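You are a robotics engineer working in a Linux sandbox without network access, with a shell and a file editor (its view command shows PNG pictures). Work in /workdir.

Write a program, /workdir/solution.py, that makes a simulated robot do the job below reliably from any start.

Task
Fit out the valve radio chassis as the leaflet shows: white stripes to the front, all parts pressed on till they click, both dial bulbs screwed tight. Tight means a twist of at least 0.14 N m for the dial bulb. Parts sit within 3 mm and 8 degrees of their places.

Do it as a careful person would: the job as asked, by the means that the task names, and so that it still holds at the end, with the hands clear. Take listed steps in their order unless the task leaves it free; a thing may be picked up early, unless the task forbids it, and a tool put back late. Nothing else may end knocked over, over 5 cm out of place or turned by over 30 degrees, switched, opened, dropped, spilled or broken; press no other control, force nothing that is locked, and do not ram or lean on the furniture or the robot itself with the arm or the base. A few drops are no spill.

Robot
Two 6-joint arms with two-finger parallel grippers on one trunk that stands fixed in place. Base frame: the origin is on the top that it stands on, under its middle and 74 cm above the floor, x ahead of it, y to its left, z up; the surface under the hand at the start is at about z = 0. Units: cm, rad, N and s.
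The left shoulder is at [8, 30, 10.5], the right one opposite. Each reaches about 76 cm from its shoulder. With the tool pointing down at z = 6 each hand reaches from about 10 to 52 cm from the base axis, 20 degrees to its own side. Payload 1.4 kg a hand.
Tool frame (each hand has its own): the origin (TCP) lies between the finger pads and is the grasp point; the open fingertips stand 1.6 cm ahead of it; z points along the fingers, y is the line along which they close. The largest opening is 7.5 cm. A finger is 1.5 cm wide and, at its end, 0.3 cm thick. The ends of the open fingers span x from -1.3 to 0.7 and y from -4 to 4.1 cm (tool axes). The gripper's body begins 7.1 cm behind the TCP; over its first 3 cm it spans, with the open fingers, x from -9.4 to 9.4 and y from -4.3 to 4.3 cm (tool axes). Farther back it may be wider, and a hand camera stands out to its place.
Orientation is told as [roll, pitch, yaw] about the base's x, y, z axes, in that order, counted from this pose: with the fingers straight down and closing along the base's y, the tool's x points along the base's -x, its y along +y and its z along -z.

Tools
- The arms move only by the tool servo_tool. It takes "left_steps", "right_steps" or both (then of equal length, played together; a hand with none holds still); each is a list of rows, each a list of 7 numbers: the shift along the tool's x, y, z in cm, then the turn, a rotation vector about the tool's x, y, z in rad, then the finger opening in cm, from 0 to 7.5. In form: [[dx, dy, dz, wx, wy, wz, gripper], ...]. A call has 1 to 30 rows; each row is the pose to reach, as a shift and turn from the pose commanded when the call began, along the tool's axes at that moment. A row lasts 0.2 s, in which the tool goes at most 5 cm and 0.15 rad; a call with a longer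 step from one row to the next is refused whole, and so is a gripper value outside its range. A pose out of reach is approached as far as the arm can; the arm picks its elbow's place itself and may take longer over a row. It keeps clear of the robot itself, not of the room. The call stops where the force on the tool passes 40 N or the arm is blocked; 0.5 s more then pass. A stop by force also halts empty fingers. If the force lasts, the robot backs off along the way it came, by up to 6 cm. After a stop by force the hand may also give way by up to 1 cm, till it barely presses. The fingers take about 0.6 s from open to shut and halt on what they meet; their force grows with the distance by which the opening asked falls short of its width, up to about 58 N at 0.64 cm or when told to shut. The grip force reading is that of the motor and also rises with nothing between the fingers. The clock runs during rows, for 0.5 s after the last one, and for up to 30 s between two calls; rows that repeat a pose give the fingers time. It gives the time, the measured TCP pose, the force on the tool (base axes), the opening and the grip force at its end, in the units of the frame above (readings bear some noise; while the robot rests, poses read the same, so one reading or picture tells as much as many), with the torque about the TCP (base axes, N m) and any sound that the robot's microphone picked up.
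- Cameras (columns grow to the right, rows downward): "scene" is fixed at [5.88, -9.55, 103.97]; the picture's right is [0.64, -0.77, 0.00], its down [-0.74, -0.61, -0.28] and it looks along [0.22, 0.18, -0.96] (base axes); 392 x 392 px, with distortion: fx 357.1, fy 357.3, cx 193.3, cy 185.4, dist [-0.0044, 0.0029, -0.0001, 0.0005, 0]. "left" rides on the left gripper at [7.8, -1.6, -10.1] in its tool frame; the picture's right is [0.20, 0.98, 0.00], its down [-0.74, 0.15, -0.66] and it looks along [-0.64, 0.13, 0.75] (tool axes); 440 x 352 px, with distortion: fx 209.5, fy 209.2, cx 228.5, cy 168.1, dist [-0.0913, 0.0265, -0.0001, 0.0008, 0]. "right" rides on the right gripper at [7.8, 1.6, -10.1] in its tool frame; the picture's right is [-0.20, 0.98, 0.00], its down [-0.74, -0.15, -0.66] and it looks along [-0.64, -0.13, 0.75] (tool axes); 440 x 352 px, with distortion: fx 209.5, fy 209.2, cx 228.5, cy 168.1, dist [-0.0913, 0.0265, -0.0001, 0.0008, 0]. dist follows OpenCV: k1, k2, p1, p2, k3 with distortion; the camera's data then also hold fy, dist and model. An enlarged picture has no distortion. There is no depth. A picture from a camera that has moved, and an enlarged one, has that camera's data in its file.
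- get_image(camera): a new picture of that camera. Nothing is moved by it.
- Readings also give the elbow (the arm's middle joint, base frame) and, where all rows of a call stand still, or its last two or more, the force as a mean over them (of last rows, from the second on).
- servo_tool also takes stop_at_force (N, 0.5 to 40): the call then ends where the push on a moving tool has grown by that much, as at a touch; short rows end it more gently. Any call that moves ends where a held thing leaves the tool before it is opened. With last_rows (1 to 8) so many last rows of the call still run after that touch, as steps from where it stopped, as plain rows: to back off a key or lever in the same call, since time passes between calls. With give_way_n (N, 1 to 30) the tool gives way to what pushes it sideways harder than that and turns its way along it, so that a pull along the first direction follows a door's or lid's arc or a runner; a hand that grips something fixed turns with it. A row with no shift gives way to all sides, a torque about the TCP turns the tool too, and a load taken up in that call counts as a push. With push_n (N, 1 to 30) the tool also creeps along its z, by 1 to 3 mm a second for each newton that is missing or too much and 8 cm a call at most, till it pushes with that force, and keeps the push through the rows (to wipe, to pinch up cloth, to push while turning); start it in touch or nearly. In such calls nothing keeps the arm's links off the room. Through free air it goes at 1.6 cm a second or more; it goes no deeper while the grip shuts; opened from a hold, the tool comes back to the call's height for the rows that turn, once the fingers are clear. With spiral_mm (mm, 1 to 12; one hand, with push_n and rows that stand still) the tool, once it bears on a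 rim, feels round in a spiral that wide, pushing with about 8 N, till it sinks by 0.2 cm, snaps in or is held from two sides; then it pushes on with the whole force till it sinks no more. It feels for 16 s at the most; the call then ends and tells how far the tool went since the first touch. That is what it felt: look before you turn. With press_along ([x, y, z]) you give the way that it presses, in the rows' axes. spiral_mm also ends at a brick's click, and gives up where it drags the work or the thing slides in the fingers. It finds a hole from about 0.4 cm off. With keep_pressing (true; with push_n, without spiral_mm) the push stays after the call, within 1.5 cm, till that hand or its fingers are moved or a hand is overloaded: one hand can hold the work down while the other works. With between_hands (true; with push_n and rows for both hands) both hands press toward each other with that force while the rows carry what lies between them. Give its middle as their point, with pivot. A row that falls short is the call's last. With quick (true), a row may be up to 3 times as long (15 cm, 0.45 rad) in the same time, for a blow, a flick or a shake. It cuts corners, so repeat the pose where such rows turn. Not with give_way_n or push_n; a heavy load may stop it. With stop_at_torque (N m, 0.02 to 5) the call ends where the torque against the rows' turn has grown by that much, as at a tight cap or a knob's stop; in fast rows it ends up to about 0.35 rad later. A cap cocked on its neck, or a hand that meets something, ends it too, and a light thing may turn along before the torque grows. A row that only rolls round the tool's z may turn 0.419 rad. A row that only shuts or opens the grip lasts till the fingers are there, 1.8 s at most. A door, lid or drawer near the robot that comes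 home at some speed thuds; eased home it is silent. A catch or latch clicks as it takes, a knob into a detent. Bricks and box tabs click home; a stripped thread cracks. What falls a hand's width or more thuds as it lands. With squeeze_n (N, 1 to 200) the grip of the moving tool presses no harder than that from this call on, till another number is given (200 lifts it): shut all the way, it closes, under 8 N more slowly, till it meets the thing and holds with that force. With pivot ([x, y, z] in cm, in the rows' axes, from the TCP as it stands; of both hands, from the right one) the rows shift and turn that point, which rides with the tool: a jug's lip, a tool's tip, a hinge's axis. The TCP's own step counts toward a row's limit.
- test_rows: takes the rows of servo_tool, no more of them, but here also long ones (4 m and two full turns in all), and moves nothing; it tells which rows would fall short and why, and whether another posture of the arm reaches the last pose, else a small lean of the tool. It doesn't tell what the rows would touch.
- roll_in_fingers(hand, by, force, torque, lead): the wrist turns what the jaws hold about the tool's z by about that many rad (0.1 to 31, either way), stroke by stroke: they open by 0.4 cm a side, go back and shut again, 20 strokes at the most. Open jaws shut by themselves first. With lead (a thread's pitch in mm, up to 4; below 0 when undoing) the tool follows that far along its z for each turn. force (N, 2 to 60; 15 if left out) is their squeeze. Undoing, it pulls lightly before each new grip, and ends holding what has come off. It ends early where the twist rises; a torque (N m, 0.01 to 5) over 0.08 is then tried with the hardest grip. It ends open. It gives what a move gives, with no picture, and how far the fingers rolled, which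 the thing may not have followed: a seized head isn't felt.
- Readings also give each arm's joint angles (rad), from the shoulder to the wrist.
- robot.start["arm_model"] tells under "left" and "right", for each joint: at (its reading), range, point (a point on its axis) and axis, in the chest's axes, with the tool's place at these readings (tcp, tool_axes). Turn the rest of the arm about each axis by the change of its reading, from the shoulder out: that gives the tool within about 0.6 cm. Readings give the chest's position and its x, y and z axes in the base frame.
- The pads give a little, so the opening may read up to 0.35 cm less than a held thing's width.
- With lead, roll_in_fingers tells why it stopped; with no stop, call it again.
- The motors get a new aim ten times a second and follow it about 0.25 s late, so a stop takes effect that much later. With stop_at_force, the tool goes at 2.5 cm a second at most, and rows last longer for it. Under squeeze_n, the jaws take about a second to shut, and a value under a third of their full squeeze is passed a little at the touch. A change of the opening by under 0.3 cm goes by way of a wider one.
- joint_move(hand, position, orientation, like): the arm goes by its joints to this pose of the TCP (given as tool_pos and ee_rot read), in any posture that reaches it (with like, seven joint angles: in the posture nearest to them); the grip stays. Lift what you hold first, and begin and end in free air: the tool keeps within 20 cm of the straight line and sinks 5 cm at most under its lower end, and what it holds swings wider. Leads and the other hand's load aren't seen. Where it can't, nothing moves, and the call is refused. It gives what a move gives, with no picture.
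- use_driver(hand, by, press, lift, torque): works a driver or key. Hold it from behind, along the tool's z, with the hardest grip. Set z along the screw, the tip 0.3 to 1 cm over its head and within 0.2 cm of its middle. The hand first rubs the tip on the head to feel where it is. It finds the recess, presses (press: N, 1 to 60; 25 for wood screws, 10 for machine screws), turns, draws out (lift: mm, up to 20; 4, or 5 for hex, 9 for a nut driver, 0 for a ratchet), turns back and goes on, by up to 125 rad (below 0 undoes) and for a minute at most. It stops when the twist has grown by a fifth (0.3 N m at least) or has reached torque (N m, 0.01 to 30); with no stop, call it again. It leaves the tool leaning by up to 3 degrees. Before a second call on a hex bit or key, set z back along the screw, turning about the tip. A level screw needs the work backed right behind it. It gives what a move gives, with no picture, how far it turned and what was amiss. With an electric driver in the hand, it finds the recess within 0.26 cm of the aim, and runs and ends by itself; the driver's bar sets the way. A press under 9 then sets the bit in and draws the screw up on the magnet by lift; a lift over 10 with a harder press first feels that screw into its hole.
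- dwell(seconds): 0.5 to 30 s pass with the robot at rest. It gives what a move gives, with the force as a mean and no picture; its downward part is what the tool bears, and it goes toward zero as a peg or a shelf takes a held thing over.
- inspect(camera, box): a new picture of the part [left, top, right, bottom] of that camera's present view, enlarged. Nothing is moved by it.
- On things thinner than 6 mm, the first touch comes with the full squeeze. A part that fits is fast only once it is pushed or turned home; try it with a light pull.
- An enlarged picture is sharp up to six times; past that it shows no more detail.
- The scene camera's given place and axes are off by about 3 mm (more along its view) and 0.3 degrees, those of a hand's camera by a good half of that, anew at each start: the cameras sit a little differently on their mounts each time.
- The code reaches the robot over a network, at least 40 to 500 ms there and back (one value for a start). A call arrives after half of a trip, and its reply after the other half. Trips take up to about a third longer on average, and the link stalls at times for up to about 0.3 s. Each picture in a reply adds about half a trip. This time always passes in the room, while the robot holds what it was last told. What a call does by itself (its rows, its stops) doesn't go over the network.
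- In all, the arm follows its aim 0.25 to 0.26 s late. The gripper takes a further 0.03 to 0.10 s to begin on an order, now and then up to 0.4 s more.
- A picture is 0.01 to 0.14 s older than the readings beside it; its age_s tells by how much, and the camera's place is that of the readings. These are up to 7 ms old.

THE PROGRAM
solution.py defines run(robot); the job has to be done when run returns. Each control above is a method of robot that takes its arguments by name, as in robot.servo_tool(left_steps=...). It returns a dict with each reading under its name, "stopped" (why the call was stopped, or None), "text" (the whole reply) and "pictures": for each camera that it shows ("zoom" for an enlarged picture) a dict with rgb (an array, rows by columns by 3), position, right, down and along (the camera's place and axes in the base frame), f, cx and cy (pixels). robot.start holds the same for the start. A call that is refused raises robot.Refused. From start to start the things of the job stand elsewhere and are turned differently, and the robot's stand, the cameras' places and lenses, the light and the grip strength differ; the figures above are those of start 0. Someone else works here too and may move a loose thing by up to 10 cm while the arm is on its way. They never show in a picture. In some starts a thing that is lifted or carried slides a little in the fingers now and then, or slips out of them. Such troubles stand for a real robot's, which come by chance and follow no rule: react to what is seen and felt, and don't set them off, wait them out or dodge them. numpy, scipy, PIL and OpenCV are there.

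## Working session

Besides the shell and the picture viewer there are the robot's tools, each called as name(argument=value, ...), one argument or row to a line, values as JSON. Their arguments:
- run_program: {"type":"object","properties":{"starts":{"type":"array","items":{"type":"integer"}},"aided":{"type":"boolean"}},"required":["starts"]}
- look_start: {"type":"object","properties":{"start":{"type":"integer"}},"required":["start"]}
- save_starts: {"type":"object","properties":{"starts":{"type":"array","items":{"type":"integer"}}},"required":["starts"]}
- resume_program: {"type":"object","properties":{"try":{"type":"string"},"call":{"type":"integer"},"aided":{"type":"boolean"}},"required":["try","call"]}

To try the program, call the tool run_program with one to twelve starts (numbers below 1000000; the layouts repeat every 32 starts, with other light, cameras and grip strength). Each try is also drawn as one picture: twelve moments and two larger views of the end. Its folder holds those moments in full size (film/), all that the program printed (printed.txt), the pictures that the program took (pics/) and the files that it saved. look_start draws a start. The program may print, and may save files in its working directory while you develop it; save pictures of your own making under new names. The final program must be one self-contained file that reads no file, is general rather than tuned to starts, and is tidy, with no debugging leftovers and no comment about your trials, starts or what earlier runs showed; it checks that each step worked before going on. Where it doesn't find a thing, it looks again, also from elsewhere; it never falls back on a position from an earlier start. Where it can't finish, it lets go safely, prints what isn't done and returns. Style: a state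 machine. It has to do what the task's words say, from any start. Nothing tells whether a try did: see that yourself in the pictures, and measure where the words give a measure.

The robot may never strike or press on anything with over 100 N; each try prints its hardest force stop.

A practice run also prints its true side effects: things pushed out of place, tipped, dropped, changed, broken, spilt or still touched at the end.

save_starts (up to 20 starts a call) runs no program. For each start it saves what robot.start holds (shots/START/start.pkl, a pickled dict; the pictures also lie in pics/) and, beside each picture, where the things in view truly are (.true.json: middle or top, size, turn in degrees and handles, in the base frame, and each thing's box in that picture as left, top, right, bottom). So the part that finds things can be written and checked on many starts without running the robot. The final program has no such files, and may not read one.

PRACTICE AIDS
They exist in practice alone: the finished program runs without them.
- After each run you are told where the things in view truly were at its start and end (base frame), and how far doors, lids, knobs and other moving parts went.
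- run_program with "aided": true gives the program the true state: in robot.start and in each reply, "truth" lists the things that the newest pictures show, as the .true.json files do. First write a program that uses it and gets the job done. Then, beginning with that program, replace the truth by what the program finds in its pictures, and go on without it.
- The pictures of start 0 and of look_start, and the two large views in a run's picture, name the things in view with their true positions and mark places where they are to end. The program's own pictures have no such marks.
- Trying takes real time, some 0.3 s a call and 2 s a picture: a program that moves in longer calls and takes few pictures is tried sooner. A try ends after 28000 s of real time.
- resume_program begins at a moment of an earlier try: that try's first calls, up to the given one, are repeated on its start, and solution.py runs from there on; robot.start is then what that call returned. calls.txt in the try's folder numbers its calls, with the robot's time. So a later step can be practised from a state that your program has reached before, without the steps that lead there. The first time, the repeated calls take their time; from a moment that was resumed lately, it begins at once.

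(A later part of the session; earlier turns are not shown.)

```bash
cd /workdir; ls; wc src/*; cat src/h_job.py
```

```text
build.sh
dev.py
exp
lg
lint.py
mont.py
pics
runs
sheet.py
shots
solution.py
src
src_bak1
start0
sub.py
tmp
   152    813   5686 src/a_geom.py
   406   2609  20574 src/b_vision.py
   296   2396  16876 src/c_models.py
   369   2679  21173 src/d_arm.py
    86    556   4519 src/e_paths.py
   262   1862  14842 src/f_bench.py
   168   1189  10278 src/g_plan.py
   580   3014  28272 src/h_job.py
  2319  15118 122220 total


# ---------------------------------------------------------------- the job
class State(Enum):
    (FIND_CHASSIS, CALIBRATE, SURVEY, SEARCH, CHOOSE, INSPECT, PLAN, APPROACH, GRIP, CARRY, SET_DOWN, INSERT, PRESS, RELEASE,
     SCREW, CHECK, RECOVER, PUT_BY, FINISH, DONE) = range(20)


MOST_TRIES, MOST_MISHAPS, AWKWARD = 12, 60, 12
BULB_GRIP, BULB_SQUEEZE, BULB_TIGHT = 8.25, 45, 0.15


class Task:
    """One place on the chassis that has to be filled."""

    def __init__(self, kind, place):
        self.kind, self.place, self.tries, self.part, self.done = kind, place, 0, None, False


def upward(points):
    return np.c_[points, np.tile(EZ, (len(points), 1))]


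class Fitter:
    """The state machine. Each state is the method of its name, and returns the state that comes next."""

    def __init__(self, robot):
        self.robot, self.bench = robot, Bench()
        self.arms = [Arm(robot, side) for side in ("left", "right")]
        self.tasks = [Task(kind, place) for step in STEPS for kind, place in step]
        self.arm, self.views, self.mishaps, self.lost_at = self.arms[0], [], 0, None
        self.task = self.part = self.course = self.grip_number = self.origin = None
        self.hold = self.first_hold = self.held_width = None
        self.goal = self.plank = self.posture = None
        self.setbacks = 0
        self.seated = self.in_the_way = False

    def run(self):
        state = State.FIND_CHASSIS
        while state is not State.DONE:
            try:
                state = getattr(self, state.name.lower())()
            except (Mishap, self.robot.Refused) as mishap:
                print(f"{state.name.lower()}: {mishap}")
                self.mishaps += 1
                state = State.DONE if state is State.FINISH else State.RECOVER if self.mishaps < MOST_MISHAPS else State.FINISH
        for task in self.tasks:
            if not task.done:
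                print(f"Not done: the {task.kind.name} at {task.place[:2]} on the chassis.")

    # getting about
    def other(self, arm):
        return self.arms[arm is self.arms[0]]

    def room(self, arm, skip=None):
        other = self.other(arm)
        return Room(self.bench.bulk(skip) + other.bulk(other.parking))

    def plan_for(self, part, seat):
        return Plan(part, seat, self.bench, {arm: self.room(arm, part) for arm in self.arms})

    def travel(self, arm, goal, room, load=NO_LOAD):
        """Moves an arm along a clear way; tells whether there was one."""
        way = route(arm, room, goal, arm.width, load)
        if way is not None:
            self.arm = arm
            arm.follow(*way)
            if not arm.aim_known:
                arm.renew_aim()
        return way is not None

    def park(self, arm):
        other = self.other(arm)
        return arm.parked() or self.travel(arm, arm.parking, Room(self.bench.bulk() + other.bulk(other.joints)))

    def go(self, arm, goal):
        return self.park(self.other(arm)) and self.travel(arm, goal, self.room(arm))

    def look_out(self, arms, spots, needs, near, skip=None):
        """Takes a camera to where it best shows the spots that need looking at. Tells how well it shows each."""
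        offers, solids = [], self.bench.solids(skip)
        for arm in arms:
            ease = arm.novelty * (1 if self.other(arm).parked() else 0.6)
            ease = ease / (1 + 0.1 * np.linalg.norm((arm.lookouts - arm.joints) * JOINT_COSTS, axis=1))
            worth = np.concatenate([arm.sight(q, spots, near) @ needs for q in np.array_split(arm.lookouts, 1 + len(spots) // 80)])
            best = np.argsort(-worth * ease)[:300]
            best = best[arm.clearance(self.room(arm), arm.lookouts[best], 7.5).min(1) > 1.6][:10 + 1500 // len(spots)]
            eyes = (arm.hand(arm.lookouts[best]) @ CAMERA_MOUNT[arm.side])[:, :3, 3]
            for k, eye, seen in zip(best, eyes, arm.sight(arm.lookouts[best], spots, near)):
                seen[seen > 0] *= ~solids.hide(eye, spots[seen > 0, :3] + 0.2 * spots[seen > 0, 3:6])
                offers.append((seen @ needs * ease[k], arm, arm.lookouts[k], seen))
        for _, arm, q, seen in sorted(offers, key=lambda offer: -offer[0])[:6]:
            arm.novelty *= 1 - 0.8 * np.exp(-(((arm.lookouts - q) * JOINT_COSTS) ** 2).sum(1) / 0.5)
            if self.go(arm, q):
                return seen
        raise Mishap("no way to a place to look from")

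    def come_down(self, q, opening):
        """Lowers the open hand around a thing, and stops if it lands on something."""
        arm = self.arm
        rungs = way_out(arm, self.room(arm), q, opening)[0][::-1]
        arm.follow(rungs[:1], 0.4, opening, rest=1)
        arm.settle(arm.hand(rungs[0]), within=0.15, tries=2)
        halts = sorted({0, *range(max(len(rungs) - 4, 0), len(rungs))})
        for first, last in zip(halts, halts[1:]):
            arm.glide(dense(rungs[first:last + 1], 0.018), 0.22)
            if arm.hand()[2, 3] > arm.hand(rungs[last])[2, 3] + 0.9:
                raise Mishap("the hand met something on its way down")
        arm.settle(arm.hand(q), tries=3)

    def let_go(self, opening):
        """Opens the hand a little, raises it clear and opens it wide."""
        arm = self.arm
        arm.follow([arm.joints], 0.2)
        arm.grip(opening)
        self.hold = None
        rungs = way_out(arm, self.room(arm), arm.joints, opening)[0]
        arm.glide(dense(rungs, 0.01), 0.22)
        arm.grip(7.5)
        if not arm.aim_known:
            arm.renew_aim()

    # seeing
    def take_in(self, shape, fit, T, view, blockers, own=np.zeros((6, 6))):
        """Shares out between a thing's pose and the hand's what a picture shows them to be off. Gives the thing's pose."""
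        arm = self.arm
        if fit.surprise > 3:
            arm.distrust(min(0.01 * fit.surprise ** 2, 0.5))
        fit = fit_shape(shape, fit.T, [view], arm.uncertainty(T[:3, 3]) + own, (3, 2), blockers, T)
        T = arm.learn(fit, T, own)
        arm.aimed(view)
        return T

    def blockers(self, skip=None, chassis=True):
        if self.hold is not None:
            self.part.T = self.arm.hand() @ self.hold
        return self.bench.solids(skip, chassis)

    def sight_chassis(self, view, reach=40):
        """Learns from the chassis in a picture where the hand truly is; tells whether it was seen."""
        T, blockers = self.bench.chassis, self.blockers(chassis=False)
        fit = search_shape(CHASSIS, [T], view, 3 * self.arm.uncertainty(T[:3, 3]), reach, blockers, T)
        fit.surprise *= np.sqrt(3)
        seen = fit.score > 0.3 and fit.count > 100 and fit.surprise < 30 * fit.score - 5
        if seen:
            self.take_in(CHASSIS, fit, T, view, blockers)
        return seen

    def follow_chassis(self):
        """Looks whether the chassis has been moved, and with it what is fitted; tells whether it was seen."""
        view, old = self.arm.look(), self.bench.chassis
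        if self.sight_chassis(view, 50):
            return True
        guesses = [old @ pose(rot_z(turn), place) for place in grid(-10, 10, -10, 10, 5) for turn in (-0.2, -0.07, 0.07, 0.2)]
        own, blockers = spread((9, 9, 0.01), (0.001, 0.001, 0.3)), self.part.kind.shape.solids.at(self.part.T)
        fit = search_shape(CHASSIS, guesses, view, own + self.arm.uncertainty(old[:3, 3]), 35, blockers, level=DECK, tries=8)
        if fit.score > 0.3 and fit.count > 150:
            self.bench.chassis = self.take_in(CHASSIS, fit, old, view, blockers, own)
            for part in self.bench.parts:
                part.T = self.bench.chassis @ inv(old) @ part.T if part.fitted else part.T
        return self.bench.chassis is not old

    def sight_thing(self, thing, view, own, reach):
        """Finds a part or a plank near where it is thought to be; tells whether it was seen."""
        shape, blockers = thing.kind.shape, self.blockers(thing)
        prior = 2 * self.arm.uncertainty(thing.T[:3, 3]) + own
        pixels = min(reach * view.focal[0] / np.linalg.norm(thing.T[:3, 3] - view.camera[:3, 3]), 90)
        fit = search_shape(shape, [thing.T], view, prior, pixels, blockers, thing.T, count=300)
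        seen = fit.score > 0.22 and fit.count > 40 and fit.surprise < 7
        if seen:
            thing.T = self.take_in(shape, fit, thing.T, view, blockers, own)
        return seen

    def refresh(self, view, point):
        """Corrects the places of the loose things about a point."""
        for thing in self.bench.things(self.part):
            if not thing.fitted and Room(placed(thing.kind.bulk, shifted(thing.T, 30 * EZ))).clearance(np.r_[point + 30 * EZ, 0], 12) < 11:
                prior = spread((0.6, 0.6, 0.02), (0.002, 0.002, 0.01 if thing in self.bench.furniture or thing.upright() else 0.1))
                fit = fit_shape(thing.kind.shape, thing.T, [view], prior, (9, 6, 4, 3, 2), self.blockers(thing), count=200)
                if fit.score > 0.25 and fit.count > 40:
                    thing.T = fit.T

    def sight_load(self, view):
        """Sees how the part sits in the fingers, which may not be as it did."""
        kind, hand, blockers = self.part.kind, self.arm.hand(), self.blockers(self.part)
        T = hand @ self.first_hold
        about = lever(T[:3, 3] - hand[:3, 3])
        firm = about @ spread((0.15, 0.15, 0.15), (0.015, 0.03, 0.015), hand[:3, :3]) @ about.T + spread(0, (0, 0, 0.04), T[:3, :3])
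        fit = fit_shape(kind.shape, hand @ self.hold, [view], firm, (10, 6, 4, 3, 2), blockers, T, 300)
        if fit.score < 0.3 or fit.surprise > 3.5:
            guesses = [hand @ pose(rot_y(turn)) @ self.hold for turn in (0, -0.15, 0.15, -0.3, 0.3, -0.5, 0.5)]
            slid = search_shape(kind.shape, guesses, view, 25 * firm, 60, blockers, T, tries=4, count=300)
            if slid.score > max(fit.score + 0.05, 0.2):
                fit, self.first_hold = slid, inv(hand) @ slid.T
        if fit.score > 0.15:
            self.hold = inv(hand) @ fit.T

    def sight_goal(self):
        """Looks at the held part and at where it is to go."""
        arm, kind = self.arm, self.part.kind
        points = np.vstack([apply(arm.hand() @ self.hold, [(0, 0, -kind.tail), (0, 0, min(kind.top, 4))]), self.target()[:3, 3]])
        view = arm.look(points, 3.8 if self.seated else 6.5)
        if self.plank:
            seen = self.sight_thing(self.plank, view, spread((0.4, 0.4, 0.02), (0.002, 0.002, 0.015)), 1.5)
        else:
            seen = not self.seated or self.sight_chassis(view)
        self.sight_load(view)
        return seen

    def forget_part(self, near):
        """The part is not where it was thought to be."""
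        self.bench.parts.remove(self.part)
        self.part, self.hold, self.lost_at = None, None, near
        return State.SEARCH

    # moving what is held
    def seat(self):
        return self.bench.chassis @ pose(p=self.task.place)

    def base(self):
        return self.plank.T if self.plank else self.bench.chassis if self.seated else np.eye(4)

    def target(self, height=0.0):
        return shifted(self.base() @ self.goal, height * EZ)

    def height(self):
        """How far the held part is above its goal."""
        return (self.arm.hand() @ self.hold)[2, 3] - self.target()[2, 3]

    def lower(self, height, speed=0.1, push=0.0):
        arm = self.arm
        path = arm.solve(blend(arm.hand(), self.target(height) @ inv(self.hold), np.linspace(0, 1, 7)))[0]
        arm.glide(path, speed, push, self.target()[:3, 3], rest=1)

    def align(self, height):
        arm, tip = self.arm, self.target(height - self.part.kind.tail)[:3, 3]
        self.lower(height)
        arm.settle(self.target(height) @ inv(self.hold), tip, 0.05)
        if np.linalg.norm(apply(arm.hand() @ self.hold, -self.part.kind.tail * EZ)[:2] - tip[:2]) > 0.5:
            raise Mishap(f"the {self.part.kind.name} can't be brought over its place")

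    def stir(self, height, radius):
        """Feels for the holes in a circle while pressing lightly."""
        phase = np.linspace(0, 4 * np.pi, 29)
        swell = np.minimum(np.minimum(phase, phase[::-1]) / 2, 1)
        turns = 0.4 * radius * swell * np.sin(1.5 * phase) * (self.part.kind.turns < AZIMUTHS)
        shifts = radius * swell[:, None] * rot_z(phase)[:, :, 0]
        path = self.arm.solve(self.target(height) @ pose(rot_z(turns), shifts) @ inv(self.hold))[0]
        self.arm.trace(path, 1.5, self.target()[:3, 3])

    # the states
    def find_chassis(self):
        for arm in self.arms:
            self.park(arm)
        fit = seek_chassis(View(self.robot.get_image(camera="scene")["pictures"]["scene"]))
        spots = upward(grid(15, 40, -30, 55, 4, DECK))
        needs = np.ones(len(spots))
        for _ in range(8):
            if fit.score > 0.38 and fit.count > 150:
                self.bench.chassis = fit.T
                return State.CALIBRATE
            needs *= 1 - 0.8 * self.look_out(self.arms, spots, needs, 35)
            fit = seek_chassis(self.arm.look())
        return State.FINISH

    def calibrate(self):
        spots, self.views = upward(apply(self.bench.chassis, grid(-8, 8, -14, 14, 4, SOCKET_TOP))), []
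        for arm in self.arms:
            nears = [30, 20, 15]
            for _ in range(6):
                if nears:
                    self.look_out([arm], spots, np.ones(len(spots)), nears[0])
                    view = arm.look()
                    if self.sight_chassis(view, 70 if len(nears) == 3 else 50):
                        self.views.append((arm, view))
                        nears.pop(0)
            if len(nears) == 3:
                raise Mishap(f"the {arm.side} hand doesn't see the chassis")
        return State.SURVEY

    def survey(self):
        bench = self.bench
        spots = upward(bench.cells(3))
        needs = np.ones(len(spots))
        for _ in range(13):
            needs *= 1 - 0.85 * self.look_out(self.arms, spots, needs, 32)
            self.views.append((self.arm, self.arm.look()))
            self.sight_chassis(self.views[-1][1])
            self.views[-1][1].maps = None
        for arm in self.arms:
            arm.gain[:] = white_balance([view for owner, view in self.views if owner is arm], bench)
        views, self.views = [view for _, view in self.views], []
        for kind in FURNITURE:
            bench.furniture.append(Thing(kind, seek_furniture(kind, views, bench)))
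        seek_parts(views, bench)
        bench.surveyed = True
        return State.SEARCH

    def search(self):
        bench = self.bench
        spots = upward(bench.cells(3))
        needs = np.ones(len(spots))
        if self.lost_at is not None:
            needs = 0.01 + np.exp(-(np.linalg.norm(spots[:, :2] - self.lost_at[:2], axis=1) / 11) ** 2)
        for _ in range(12):
            if not any(map(bench.missing, KIT)):
                break
            needs *= 1 - 0.8 * self.look_out(self.arms, spots, needs, 24)
            view = self.arm.look()
            self.sight_chassis(view)
            seek_parts([view], bench, anywhere=True, least=0.2)
        else:
            bench.mistakes = []
        self.lost_at = None
        return State.CHOOSE

    def choose(self):
        uncovered = [task.place[:2] for task in self.tasks if not task.done and task.kind is not CAN]
        for task in self.tasks:
            if not task.done and task.tries < MOST_TRIES and not (task.kind is CAN and task.place[:2] in uncovered):
                break
        else:
            return State.FINISH
        if task is not self.task:
            for arm in self.arms:
                arm.novelty[:], arm.troubles = 1, []
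        self.task, self.part, self.in_the_way = task, task.part, False
        task.tries += 1
        if task.part:
            return State.SCREW
        loose = [part for part in self.bench.parts if part.kind is task.kind and not part.fitted]
        if not loose:
            task.tries += 3
            return State.SEARCH
        self.part = min(loose, key=lambda part: np.linalg.norm(part.middle() - self.seat()[:3, 3]))
        return State.INSPECT

    def inspect(self):
        part, kind = self.part, self.part.kind
        spots = upward(part.ends() + kind.radius * EZ)
        if kind.stripe is not None and part.upright():
            turned = part.T @ pose(rot_z(np.arange(12) * np.pi / 6))
            spots = np.c_[apply(turned, kind.stripe[1, :3])[:, 0], turned[:, :3, :3] @ kind.stripe[1, 3:]]
        needs, misses, part.stripe_seen = np.ones(len(spots)), 0, False
        for look in range(6):
            needs *= 1 - 0.9 * np.minimum(2 * self.look_out(self.arms, spots, needs, 20, part), 1)
            arm, blockers = self.arm, self.blockers(part)
            wide = arm.look()
            self.sight_chassis(wide)
            view = arm.look(part.ends(), kind.radius + 2.5)
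            fit = locate(part, view, self.bench, arm.uncertainty(part.T[:3, 3]))
            if fit.score < 0.2:
                misses += 1
                if misses == 2:
                    self.bench.mistakes.append((kind, part.middle()))
                    return self.forget_part(part.middle())
                continue
            part.T = levelled(kind, fit.T)
            turn = stripe_turn(part, view, blockers) if kind.stripe is not None and part.upright() else None
            if turn is not None:
                part.T, part.stripe_seen = part.T @ pose(rot_z(turn)), True
            self.sight_thing(part, view, resting(part.T, 1.0), 0.3)
            self.refresh(arm.aimed(wide), part.middle())
            if kind.stripe is None or part.stripe_seen or not part.upright():
                break
        return State.PLAN

    def plan(self):
        part, seat, parts = self.part, None if self.in_the_way else self.seat(), self.bench.parts
        self.course = self.plan_for(part, seat)
        if self.course.cost > AWKWARD and not self.in_the_way:
            gaps = {other: np.linalg.norm(other.middle() - [part.middle(), seat[:3, 3]], axis=1).min() for other in parts}
            near = [other for other in sorted(parts, key=gaps.get) if other is not part and not other.fitted and gaps[other] < 14]
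            for other in near[:3]:
                parts.remove(other)
                eased = self.plan_for(part, seat).cost < self.course.cost - 4
                parts.append(other)
                if eased and self.plan_for(other, None).cost < AWKWARD:
                    self.part, self.in_the_way = other, True
                    return State.INSPECT
        return State.APPROACH

    def approach(self):
        part, grips = self.part, self.course.grips
        for arm, number in self.course.picks():
            q = arm.solve(part.T @ grips.tools[number])[0]
            rungs, room = way_out(arm, self.room(arm), q, grips.openings[number])
            goals = (arm.solve(T @ grips.tools[number])[0] for T, _, _ in self.course.goals(arm, number)[:3])
            if room > -0.15 and arm.allowed(q) and any(map(arm.allowed, goals)) and self.go(arm, rungs[-1]):
                break
        else:
            self.task.tries += 1
            raise Mishap(f"no way to take hold of the {part.kind.name}")
        self.grip_number, self.posture = number, q
        view = arm.look(part.ends(), part.kind.radius + 2.0)
        if not self.sight_thing(part, view, resting(part.T, 0.2), 2.0) or arm.solve(part.T @ grips.tools[number])[1] < -0.01:
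            arm.troubles.append(q)
            return State.CHOOSE
        return State.GRIP

    def grip(self):
        arm, part, grips, number = self.arm, self.part, self.course.grips, self.grip_number
        self.come_down(arm.solve(part.T @ grips.tools[number])[0], grips.openings[number])
        low, lift = arm.hand(), part.kind.lift + 0.2
        arm.grip(0.0)
        self.origin, self.held_width = part.T, arm.width
        if abs(arm.width + 0.12 - grips.widths[number]) > (0.45 if number < len(grips.exact) else 1.5):
            raise Mishap(f"the fingers don't have the {part.kind.name} as they should")
        arm.glide(arm.solve(shifted(low, np.outer(np.linspace(0, lift, 6), EZ)))[0], 0.15, rest=1)
        if arm.hand()[2, 3] - low[2, 3] < 0.5 * lift:
            raise Mishap(f"the {part.kind.name} doesn't come up")
        hold = inv(low) @ part.T
        self.hold = self.first_hold = shifted(hold, -apply(hold, grips.pinches[number])[1] * EY)
        self.setbacks, arm.snapped = 0, False
        return State.CARRY

    def carry(self):
        arm, kind = self.arm, self.part.kind
        room, load = self.room(arm, self.part), moved_balls(self.hold, kind.balls)
        goals = self.course.goals(arm, self.grip_number) if self.setbacks < 2 and self.task.tries < MOST_TRIES else []
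        for T, self.seated, self.plank in goals + [(self.origin, False, self.bench.plank_under(kind, self.origin))]:
            self.goal = inv(self.base()) @ T
            heights = (kind.rise if self.seated else kind.tail) + np.array([1.2, 0.8, 0.4])
            q, margins = arm.solve(shifted(T, np.outer(np.r_[heights, 0], EZ)) @ inv(self.hold))
            above, self.posture = q[np.argmax(margins > min(0.01, margins[2] - 1e-6))], q[-1]
            if margins[2:].min() > -0.005 and arm.allowed(q[-1]) and self.travel(arm, above, room, load):
                return State.INSERT if self.seated or self.plank else State.SET_DOWN
        raise Mishap(f"no way to carry the {kind.name}")

    def set_down(self):
        if not self.plank:
            self.sight_goal()
            self.align(0.5)
        for depth in (0.3, 0.7, 1.1, 1.5, 1.9):
            self.lower(-depth, 0.06)
            if self.height() > 0.3 - depth:
                break
        return State.RELEASE

    def insert(self):
        arm, kind = self.arm, self.part.kind
        rise, entry = (kind.rise, kind.entry) if self.seated else (kind.tail, kind.tail)
        if not self.sight_goal() and not (self.seated and self.follow_chassis() and self.sight_goal()):
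            raise Mishap(f"the place for the {kind.name} doesn't show")
        if rise > entry + 1:
            self.align(rise + 0.3)
            self.sight_goal()
            self.align(rise + 0.3)
        for radius in (0.18, 0.35, 0.5):
            self.align(entry + 0.25)
            self.sight_goal()
            self.align(entry + 0.25)
            self.lower(entry - 0.65, 0.04, 1.5)
            caught = entry - (0.16 if kind is BULB else 0.3)
            if self.height() > caught or kind is BULB:
                self.stir(entry - 0.65, radius)
            if self.height() < caught or arm.snapped:
                return State.PRESS if self.seated and kind is not BULB else State.RELEASE if self.seated else State.SET_DOWN
        raise Mishap(f"the {kind.name} doesn't go in")

    def press(self):
        arm = self.arm
        for push in np.arange(4, self.part.kind.push + 1, 4):
            if not arm.snapped:
                q = arm.solve(self.target(max(self.height() - 0.4, -0.2)) @ inv(self.hold))[0]
                arm.follow([q + arm.give(q, self.target()[:3, 3], push)], 0.2, rest=2)
        return State.RELEASE

    def release(self):
        part = self.part
        part.T = self.target(max(self.height(), 0) if self.seated and not self.arm.snapped else 0)
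        if self.seated and part.kind is BULB:
            self.task.part, part.fitted = part, True
        elif self.seated and self.arm.snapped and self.height() < 0.4:
            self.task.done = part.fitted = True
        self.let_go(self.held_width + FINGER_PLAY)
        return State.CHECK if self.seated and part.kind is not BULB else State.CHOOSE

    def screw(self):
        seat, turns, offers = self.seat(), np.arange(-2 * np.pi, 2 * np.pi, 0.1), []
        tools = pose(rot_z(-turns) @ TOOL_DOWN, seat[:3, 3] * (1, 1, 0) + BULB_GRIP * EZ)
        for arm in self.arms:
            q, margin = arm.solve(tools)
            gaps = arm.clearance(self.room(arm, self.part), q, 2.6)
            free = (margin > 0.04) & (gaps.min(-1) > 0.3) & (gaps[:, -1] > 1.1)
            for run in np.split(np.arange(len(turns)), np.flatnonzero(np.diff(free)) + 1):
                if free[run[0]] and len(run) > 5:
                    stroke = run[max(len(run) - 30, 0) // 2:][:30]
                    offers.append((len(stroke) + 5 * (arm is self.arm) - 5 * arm.shyness(q[stroke[0]]), arm, tools[stroke]))
        if not offers:
            raise Mishap("no room to turn the dial bulb")
        _, arm, tools = max(offers, key=lambda offer: offer[0])
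        self.posture = arm.solve(tools[0])[0]
        if not self.go(arm, way_out(arm, self.room(arm), self.posture, 2.6)[0][-1]):
            raise Mishap("no way to the dial bulb")
        view = arm.look(self.part.ends(), 4.5)
        self.sight_chassis(view)
        if not self.sits(view, 0.7):
            self.task.part, self.part.fitted = None, False
            return State.CHOOSE
        self.come_down(arm.solve(tools[0])[0], 2.6)
        twists, tight = [0.05], False
        for _ in range(int(260 / len(tools)) + 4):
            arm.grip(0.0, BULB_SQUEEZE)
            if not 1.1 < arm.width < 1.52:
                raise Mishap("the fingers don't have the dial bulb as they should")
            stroke = tools[:12] if tight else tools
            arm.glide(arm.solve(stroke)[0], 0.95, 2.0, seat[:3, 3], rest=1)
            was_tight, tight = tight, arm.twist > np.median(twists) + BULB_TIGHT
            if was_tight and tight:
                self.task.done, self.part.T = True, shifted(seat, -0.2 * EZ)
                self.let_go(2.6)
                return State.CHOOSE
            twists += [arm.twist] * (not tight)
            arm.grip(2.6)
            arm.glide(arm.solve(stroke[::-1])[0], 1.0)
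            arm.settle(tools[0], within=0.1, tries=2)
        raise Mishap("the dial bulb doesn't get tight")

    def sits(self, view, within):
        """Whether a picture shows the part on its seat, no higher than so much."""
        part, seat = self.part, self.seat()
        fit = fit_shape(part.kind.shape, part.T, [view], spread((0.05, 0.05, 0.3), 0.03), (8, 5, 3, 2), self.blockers(part), count=300)
        return fit.score > 0.15 and fit.T[2, 3] - seat[2, 3] < within

    def check(self):
        if not self.task.done:
            view = self.arm.look(self.part.ends(), 4.5)
            self.sight_chassis(view)
            self.task.done = self.part.fitted = bool(self.arm.snapped and self.sits(view, 0.3))
        if not self.task.done:
            self.arm.troubles.append(self.posture)
        return State.CHOOSE

    def recover(self):
        arm = self.arm
        if not self.bench.surveyed:
            self.bench.furniture = []
            return State.FIND_CHASSIS
        if self.posture is not None:
            arm.troubles.append(self.posture)
        arm.play([arm.aim] * 2)
        if self.hold is not None and abs(arm.width - self.held_width) < 0.8:
            self.setbacks += 1
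            if self.seated and arm.snapped:
                return State.RELEASE
            if self.setbacks > 4:
                return State.PUT_BY
            arm.follow(ladder(arm, arm.joints, np.zeros(3))[:3], 0.2)
            return State.CARRY
        dropped = self.hold is not None
        if arm.opening < 7.4:
            self.let_go(max(arm.width + 0.6, min(self.held_width or 0, 4)))
        elif not arm.aim_known:
            arm.follow(ladder(arm, arm.joints, np.zeros(3))[:4], 0.2)
            arm.renew_aim()
        return self.forget_part(arm.hand()[:3, 3]) if dropped else State.CHOOSE

    def put_by(self):
        """Lowers a part that can't be carried anywhere onto what is under it."""
        arm = self.arm
        for _ in range(40):
            lower = shifted(arm.hand(), -0.8 * EZ)
            arm.glide(arm.solve(blend(arm.hand(), lower, np.linspace(0, 1, 3)))[0], 0.1, rest=1)
            if arm.hand()[2, 3] > lower[2, 3] + 0.5:
                break
        self.part.T = arm.hand() @ self.hold
        self.let_go(self.held_width + FINGER_PLAY)
        return State.CHOOSE

    def finish(self):
        if self.hold is not None:
            self.put_by()
        for arm in sorted(self.arms, key=lambda arm: arm is not self.arm):
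            self.park(arm)
        return State.DONE


def run(robot):
    Fitter(robot).run()
```

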